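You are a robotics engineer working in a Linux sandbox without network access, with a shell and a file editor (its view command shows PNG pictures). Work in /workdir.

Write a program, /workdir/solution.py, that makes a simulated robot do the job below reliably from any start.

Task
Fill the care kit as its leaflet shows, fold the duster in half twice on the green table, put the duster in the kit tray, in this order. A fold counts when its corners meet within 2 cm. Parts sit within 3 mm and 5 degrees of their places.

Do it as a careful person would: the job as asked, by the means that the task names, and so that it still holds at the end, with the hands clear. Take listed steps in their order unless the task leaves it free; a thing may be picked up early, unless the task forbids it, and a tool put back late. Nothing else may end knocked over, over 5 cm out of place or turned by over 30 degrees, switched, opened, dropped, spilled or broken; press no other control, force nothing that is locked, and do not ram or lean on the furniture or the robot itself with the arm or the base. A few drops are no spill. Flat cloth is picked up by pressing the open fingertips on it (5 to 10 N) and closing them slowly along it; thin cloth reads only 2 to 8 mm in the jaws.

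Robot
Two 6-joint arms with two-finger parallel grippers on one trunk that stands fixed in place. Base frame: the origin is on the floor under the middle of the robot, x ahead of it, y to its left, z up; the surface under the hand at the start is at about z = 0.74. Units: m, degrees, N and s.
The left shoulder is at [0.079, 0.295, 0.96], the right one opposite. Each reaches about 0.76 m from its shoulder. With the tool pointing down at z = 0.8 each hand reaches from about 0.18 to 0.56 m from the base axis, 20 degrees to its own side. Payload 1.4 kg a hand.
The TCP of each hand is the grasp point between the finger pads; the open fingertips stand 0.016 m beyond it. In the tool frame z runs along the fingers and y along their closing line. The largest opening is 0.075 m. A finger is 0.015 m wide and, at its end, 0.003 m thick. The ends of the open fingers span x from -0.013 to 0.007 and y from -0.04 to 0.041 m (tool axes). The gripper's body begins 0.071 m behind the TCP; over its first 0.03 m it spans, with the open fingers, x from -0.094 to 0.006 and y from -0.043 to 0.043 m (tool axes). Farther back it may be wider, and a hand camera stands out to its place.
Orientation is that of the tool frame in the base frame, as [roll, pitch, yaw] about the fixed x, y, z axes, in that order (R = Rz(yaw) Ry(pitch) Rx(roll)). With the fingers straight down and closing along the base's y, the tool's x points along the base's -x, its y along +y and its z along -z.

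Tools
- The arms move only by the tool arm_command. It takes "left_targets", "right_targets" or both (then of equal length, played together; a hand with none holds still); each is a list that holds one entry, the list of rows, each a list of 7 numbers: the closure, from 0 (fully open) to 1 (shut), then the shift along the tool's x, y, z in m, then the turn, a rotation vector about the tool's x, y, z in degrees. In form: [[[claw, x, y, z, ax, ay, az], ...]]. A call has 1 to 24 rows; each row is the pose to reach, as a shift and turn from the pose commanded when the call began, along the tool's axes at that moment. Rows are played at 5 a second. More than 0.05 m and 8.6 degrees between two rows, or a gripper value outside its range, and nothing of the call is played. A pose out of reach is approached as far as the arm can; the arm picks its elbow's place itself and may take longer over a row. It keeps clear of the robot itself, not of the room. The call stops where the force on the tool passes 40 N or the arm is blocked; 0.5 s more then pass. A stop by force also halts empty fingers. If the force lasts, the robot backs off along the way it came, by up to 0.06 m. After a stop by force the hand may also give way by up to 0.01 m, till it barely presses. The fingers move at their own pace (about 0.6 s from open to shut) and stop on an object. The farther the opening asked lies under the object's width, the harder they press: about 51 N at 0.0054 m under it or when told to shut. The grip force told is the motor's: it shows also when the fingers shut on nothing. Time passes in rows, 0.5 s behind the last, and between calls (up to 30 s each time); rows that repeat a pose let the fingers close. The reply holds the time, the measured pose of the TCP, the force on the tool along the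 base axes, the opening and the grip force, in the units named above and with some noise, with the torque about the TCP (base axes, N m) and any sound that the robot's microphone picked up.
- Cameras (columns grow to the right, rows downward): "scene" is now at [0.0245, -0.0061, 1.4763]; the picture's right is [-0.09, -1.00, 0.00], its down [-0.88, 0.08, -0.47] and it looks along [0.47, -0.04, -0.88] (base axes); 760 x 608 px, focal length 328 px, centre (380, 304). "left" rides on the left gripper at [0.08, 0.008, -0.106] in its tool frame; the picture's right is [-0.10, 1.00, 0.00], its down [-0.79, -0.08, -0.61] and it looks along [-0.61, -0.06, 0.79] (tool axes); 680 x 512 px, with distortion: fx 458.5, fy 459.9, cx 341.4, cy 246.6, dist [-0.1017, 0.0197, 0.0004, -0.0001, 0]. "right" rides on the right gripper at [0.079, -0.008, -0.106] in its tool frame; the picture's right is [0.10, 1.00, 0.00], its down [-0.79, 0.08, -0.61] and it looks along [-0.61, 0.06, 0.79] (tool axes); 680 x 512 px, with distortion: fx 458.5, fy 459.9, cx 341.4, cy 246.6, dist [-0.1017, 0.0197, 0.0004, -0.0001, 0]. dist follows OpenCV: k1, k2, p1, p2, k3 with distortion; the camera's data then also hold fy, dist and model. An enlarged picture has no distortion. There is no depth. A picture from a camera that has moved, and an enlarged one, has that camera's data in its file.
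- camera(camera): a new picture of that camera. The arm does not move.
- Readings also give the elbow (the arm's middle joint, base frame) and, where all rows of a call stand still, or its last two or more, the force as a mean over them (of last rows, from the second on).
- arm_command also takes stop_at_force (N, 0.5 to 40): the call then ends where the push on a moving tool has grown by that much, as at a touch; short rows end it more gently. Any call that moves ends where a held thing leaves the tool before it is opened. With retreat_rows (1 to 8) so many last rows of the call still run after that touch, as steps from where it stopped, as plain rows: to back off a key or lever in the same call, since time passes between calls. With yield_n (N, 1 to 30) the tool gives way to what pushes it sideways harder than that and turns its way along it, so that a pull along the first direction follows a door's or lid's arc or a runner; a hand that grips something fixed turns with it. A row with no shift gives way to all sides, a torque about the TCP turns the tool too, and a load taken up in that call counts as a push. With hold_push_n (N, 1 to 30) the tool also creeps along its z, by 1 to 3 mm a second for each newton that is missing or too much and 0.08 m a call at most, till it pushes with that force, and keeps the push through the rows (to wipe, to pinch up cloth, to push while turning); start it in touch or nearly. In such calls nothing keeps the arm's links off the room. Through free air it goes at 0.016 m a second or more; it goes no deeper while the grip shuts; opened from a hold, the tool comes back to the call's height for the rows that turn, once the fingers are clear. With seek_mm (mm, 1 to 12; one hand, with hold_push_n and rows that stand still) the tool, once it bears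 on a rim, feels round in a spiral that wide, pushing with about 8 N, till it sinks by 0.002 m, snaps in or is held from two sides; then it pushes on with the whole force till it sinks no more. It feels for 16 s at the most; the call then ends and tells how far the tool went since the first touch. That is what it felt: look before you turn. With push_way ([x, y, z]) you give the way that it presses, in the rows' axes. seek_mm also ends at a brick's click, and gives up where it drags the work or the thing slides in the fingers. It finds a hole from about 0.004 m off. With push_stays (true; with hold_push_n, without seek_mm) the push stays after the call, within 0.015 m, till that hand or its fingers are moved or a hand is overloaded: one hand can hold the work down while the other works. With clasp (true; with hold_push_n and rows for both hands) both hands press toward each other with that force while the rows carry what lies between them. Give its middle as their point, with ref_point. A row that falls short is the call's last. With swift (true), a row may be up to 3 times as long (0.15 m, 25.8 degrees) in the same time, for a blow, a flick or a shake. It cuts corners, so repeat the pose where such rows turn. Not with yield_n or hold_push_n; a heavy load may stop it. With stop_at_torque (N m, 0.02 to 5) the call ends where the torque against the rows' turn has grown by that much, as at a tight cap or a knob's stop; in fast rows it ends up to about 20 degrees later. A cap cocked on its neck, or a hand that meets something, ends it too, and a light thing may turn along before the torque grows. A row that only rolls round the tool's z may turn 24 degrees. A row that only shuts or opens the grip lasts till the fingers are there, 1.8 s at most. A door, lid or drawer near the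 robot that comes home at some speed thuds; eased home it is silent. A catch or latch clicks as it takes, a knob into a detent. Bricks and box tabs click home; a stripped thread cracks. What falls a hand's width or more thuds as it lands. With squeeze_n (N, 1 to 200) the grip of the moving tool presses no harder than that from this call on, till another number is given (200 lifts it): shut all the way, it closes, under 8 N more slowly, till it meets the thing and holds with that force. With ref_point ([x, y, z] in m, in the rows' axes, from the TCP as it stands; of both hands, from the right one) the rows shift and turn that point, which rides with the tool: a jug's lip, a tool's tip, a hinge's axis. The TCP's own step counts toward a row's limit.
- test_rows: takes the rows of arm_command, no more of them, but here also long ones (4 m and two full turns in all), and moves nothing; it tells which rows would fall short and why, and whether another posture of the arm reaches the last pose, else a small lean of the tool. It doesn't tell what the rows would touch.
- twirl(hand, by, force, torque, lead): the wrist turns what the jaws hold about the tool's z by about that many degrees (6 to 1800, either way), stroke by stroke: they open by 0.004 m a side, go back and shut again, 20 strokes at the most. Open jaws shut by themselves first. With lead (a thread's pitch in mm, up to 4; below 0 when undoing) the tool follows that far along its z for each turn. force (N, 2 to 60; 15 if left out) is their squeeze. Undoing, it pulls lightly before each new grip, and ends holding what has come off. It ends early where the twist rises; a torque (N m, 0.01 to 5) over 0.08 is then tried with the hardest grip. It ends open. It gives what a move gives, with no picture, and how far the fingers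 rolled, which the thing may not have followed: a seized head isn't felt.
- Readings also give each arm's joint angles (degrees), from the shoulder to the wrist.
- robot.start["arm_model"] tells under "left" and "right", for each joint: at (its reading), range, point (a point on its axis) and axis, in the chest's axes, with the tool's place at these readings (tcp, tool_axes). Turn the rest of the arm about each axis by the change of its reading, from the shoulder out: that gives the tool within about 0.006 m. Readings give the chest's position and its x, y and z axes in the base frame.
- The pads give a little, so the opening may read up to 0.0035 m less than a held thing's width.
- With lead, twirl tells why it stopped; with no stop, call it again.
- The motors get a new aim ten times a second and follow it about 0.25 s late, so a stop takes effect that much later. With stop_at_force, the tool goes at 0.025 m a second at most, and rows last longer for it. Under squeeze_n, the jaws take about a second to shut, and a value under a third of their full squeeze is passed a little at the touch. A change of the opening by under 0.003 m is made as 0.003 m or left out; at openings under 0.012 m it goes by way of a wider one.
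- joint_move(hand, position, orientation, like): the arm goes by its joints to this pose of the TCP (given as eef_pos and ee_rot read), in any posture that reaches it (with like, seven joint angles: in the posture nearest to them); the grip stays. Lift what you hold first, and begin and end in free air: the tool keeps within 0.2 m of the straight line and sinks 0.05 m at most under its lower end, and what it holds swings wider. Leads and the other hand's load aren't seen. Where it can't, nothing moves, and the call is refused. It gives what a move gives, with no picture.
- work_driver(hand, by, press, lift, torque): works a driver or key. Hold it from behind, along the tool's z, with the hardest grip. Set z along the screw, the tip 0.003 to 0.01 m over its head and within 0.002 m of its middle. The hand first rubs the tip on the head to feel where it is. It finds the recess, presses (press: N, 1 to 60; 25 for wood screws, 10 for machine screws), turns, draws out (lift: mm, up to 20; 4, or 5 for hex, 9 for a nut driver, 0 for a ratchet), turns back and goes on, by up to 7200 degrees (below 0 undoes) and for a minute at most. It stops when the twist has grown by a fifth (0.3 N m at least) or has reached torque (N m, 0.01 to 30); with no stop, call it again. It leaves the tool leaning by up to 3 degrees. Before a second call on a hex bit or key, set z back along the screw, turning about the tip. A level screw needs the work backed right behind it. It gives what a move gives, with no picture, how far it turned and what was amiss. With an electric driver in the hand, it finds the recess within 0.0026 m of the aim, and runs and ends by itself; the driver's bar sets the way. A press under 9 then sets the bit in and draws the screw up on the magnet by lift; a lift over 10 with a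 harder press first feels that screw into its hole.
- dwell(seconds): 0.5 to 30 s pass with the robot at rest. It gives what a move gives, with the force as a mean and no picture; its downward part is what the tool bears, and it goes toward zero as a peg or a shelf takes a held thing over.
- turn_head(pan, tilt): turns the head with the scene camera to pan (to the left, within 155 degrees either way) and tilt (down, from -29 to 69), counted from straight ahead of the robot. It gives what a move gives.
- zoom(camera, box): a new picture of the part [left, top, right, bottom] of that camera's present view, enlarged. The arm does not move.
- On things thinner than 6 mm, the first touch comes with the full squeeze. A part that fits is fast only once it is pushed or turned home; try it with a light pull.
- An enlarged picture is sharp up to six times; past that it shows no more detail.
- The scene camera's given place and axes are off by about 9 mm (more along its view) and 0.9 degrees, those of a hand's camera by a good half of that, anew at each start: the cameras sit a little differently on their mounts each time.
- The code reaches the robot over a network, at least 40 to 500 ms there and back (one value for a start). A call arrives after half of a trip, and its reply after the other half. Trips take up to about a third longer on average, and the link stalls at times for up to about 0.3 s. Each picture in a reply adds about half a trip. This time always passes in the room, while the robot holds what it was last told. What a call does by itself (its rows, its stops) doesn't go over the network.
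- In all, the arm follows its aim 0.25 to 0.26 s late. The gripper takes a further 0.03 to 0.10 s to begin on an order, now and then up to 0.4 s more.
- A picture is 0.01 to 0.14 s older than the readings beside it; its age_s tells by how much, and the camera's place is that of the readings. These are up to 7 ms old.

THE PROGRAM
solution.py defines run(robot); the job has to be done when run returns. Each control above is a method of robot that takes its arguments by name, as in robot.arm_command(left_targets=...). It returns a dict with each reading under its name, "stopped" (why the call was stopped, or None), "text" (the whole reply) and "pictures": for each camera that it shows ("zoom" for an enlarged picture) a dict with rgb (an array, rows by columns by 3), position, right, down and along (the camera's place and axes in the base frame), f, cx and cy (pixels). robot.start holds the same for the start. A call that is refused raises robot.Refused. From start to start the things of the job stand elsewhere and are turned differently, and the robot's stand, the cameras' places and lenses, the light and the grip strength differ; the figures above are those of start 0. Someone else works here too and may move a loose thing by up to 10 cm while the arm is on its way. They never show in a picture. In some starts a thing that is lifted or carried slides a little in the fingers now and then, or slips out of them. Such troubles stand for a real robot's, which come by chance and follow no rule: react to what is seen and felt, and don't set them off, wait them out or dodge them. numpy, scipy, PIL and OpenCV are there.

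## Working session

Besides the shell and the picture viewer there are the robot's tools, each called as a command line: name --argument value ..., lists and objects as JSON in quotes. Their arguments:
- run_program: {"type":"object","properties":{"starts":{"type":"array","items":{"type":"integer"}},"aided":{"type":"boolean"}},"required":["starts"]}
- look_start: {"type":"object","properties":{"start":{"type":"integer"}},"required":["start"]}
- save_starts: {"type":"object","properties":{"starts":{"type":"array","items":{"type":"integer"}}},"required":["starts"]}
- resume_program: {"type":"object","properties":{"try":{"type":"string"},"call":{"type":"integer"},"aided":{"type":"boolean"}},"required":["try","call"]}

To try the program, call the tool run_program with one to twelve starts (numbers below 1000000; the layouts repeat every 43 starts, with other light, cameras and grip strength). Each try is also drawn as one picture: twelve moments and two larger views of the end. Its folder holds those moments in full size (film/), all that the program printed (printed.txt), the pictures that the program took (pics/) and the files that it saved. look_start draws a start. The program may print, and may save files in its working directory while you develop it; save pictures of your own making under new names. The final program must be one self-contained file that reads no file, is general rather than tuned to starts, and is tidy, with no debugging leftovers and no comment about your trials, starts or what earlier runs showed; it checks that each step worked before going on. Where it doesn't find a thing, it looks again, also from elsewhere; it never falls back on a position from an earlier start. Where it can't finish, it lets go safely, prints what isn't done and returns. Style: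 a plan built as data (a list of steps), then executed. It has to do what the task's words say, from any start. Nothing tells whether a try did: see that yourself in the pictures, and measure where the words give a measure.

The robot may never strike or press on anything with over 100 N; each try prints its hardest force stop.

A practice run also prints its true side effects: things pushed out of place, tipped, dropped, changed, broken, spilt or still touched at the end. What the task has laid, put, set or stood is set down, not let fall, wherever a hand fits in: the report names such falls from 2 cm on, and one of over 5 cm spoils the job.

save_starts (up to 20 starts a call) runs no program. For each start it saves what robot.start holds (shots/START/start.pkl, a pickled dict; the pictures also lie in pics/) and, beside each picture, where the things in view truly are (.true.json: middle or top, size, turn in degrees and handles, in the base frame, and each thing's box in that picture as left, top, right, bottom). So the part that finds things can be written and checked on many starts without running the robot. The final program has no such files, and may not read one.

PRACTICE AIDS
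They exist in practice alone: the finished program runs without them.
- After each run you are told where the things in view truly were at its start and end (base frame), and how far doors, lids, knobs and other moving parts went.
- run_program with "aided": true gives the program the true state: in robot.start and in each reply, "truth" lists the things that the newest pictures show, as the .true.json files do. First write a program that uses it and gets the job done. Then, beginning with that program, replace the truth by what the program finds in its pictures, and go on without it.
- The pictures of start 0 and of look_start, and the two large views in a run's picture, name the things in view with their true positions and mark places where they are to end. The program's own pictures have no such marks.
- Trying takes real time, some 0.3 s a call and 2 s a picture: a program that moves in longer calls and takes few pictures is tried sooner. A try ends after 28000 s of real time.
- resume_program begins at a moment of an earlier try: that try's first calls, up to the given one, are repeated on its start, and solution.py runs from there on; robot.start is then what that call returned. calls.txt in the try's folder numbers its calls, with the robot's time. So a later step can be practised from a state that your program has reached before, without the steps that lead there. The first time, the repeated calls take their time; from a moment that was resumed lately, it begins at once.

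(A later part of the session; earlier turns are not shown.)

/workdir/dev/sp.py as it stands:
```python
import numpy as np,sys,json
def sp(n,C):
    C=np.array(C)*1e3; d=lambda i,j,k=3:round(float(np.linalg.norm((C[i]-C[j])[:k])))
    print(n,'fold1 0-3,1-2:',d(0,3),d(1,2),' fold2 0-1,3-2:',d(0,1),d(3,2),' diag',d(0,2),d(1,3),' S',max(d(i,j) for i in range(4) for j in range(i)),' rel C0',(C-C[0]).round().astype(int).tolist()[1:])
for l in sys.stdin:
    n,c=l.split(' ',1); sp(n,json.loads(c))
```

```bash
cd /workdir && cmp solution.py dev/solution_138.py && python3 dev/sp.py <<'E'
326 [[0.503, -0.202, 0.749], [0.5, -0.193, 0.746], [0.512, -0.22, 0.747], [0.506, -0.213, 0.747]]
327 [[0.463, -0.271, 0.749], [0.47, -0.271, 0.746], [0.472, -0.273, 0.746], [0.469, -0.275, 0.749]]
328 [[0.505, -0.299, 0.747], [0.513, -0.3, 0.746], [0.514, -0.31, 0.747], [0.513, -0.305, 0.749]]
329 [[0.459, -0.213, 0.75], [0.462, -0.215, 0.746], [0.465, -0.215, 0.747], [0.46, -0.216, 0.748]]
330 [[0.558, -0.212, 0.749], [0.554, -0.206, 0.746], [0.56, -0.212, 0.746], [0.561, -0.217, 0.749]]
331 [[0.45, -0.152, 0.751], [0.445, -0.14, 0.746], [0.451, -0.15, 0.747], [0.451, -0.153, 0.748]]
332 [[0.508, -0.239, 0.753], [0.506, -0.238, 0.746], [0.512, -0.249, 0.747], [0.517, -0.252, 0.748]]
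334 [[0.567, -0.262, 0.751], [0.566, -0.255, 0.746], [0.567, -0.255, 0.747], [0.559, -0.257, 0.748]]
324 [[0.505, -0.264, 0.748], [0.513, -0.265, 0.746], [0.517, -0.265, 0.747], [0.509, -0.266, 0.748]]
E
```

```text
326 fold1 0-3,1-2: 12 30  fold2 0-1,3-2: 10 9  diag 20 21  S 30  rel C0 [[-3, 9, -3], [9, -18, -2], [3, -11, -2]]
327 fold1 0-3,1-2: 7 3  fold2 0-1,3-2: 8 5  diag 10 5  S 10  rel C0 [[7, 0, -3], [9, -2, -3], [6, -4, 0]]
328 fold1 0-3,1-2: 10 10  fold2 0-1,3-2: 8 5  diag 14 6  S 14  rel C0 [[8, -1, -1], [9, -11, 0], [8, -6, 2]]
329 fold1 0-3,1-2: 4 3  fold2 0-1,3-2: 5 5  diag 7 3  S 7  rel C0 [[3, -2, -4], [6, -2, -3], [1, -3, -2]]
330 fold1 0-3,1-2: 6 8  fold2 0-1,3-2: 8 6  diag 4 13  S 13  rel C0 [[-4, 6, -3], [2, 0, -3], [3, -5, 0]]
331 fold1 0-3,1-2: 3 12  fold2 0-1,3-2: 14 3  diag 5 14  S 14  rel C0 [[-5, 12, -5], [1, 2, -4], [1, -1, -3]]
332 fold1 0-3,1-2: 17 13  fold2 0-1,3-2: 7 6  diag 12 18  S 18  rel C0 [[-2, 1, -7], [4, -10, -6], [9, -13, -5]]
334 fold1 0-3,1-2: 10 1  fold2 0-1,3-2: 9 8  diag 8 8  S 10  rel C0 [[-1, 7, -5], [0, 7, -4], [-8, 5, -3]]
324 fold1 0-3,1-2: 4 4  fold2 0-1,3-2: 8 8  diag 12 5  S 12  rel C0 [[8, -1, -2], [12, -1, -1], [4, -2, 0]]
```

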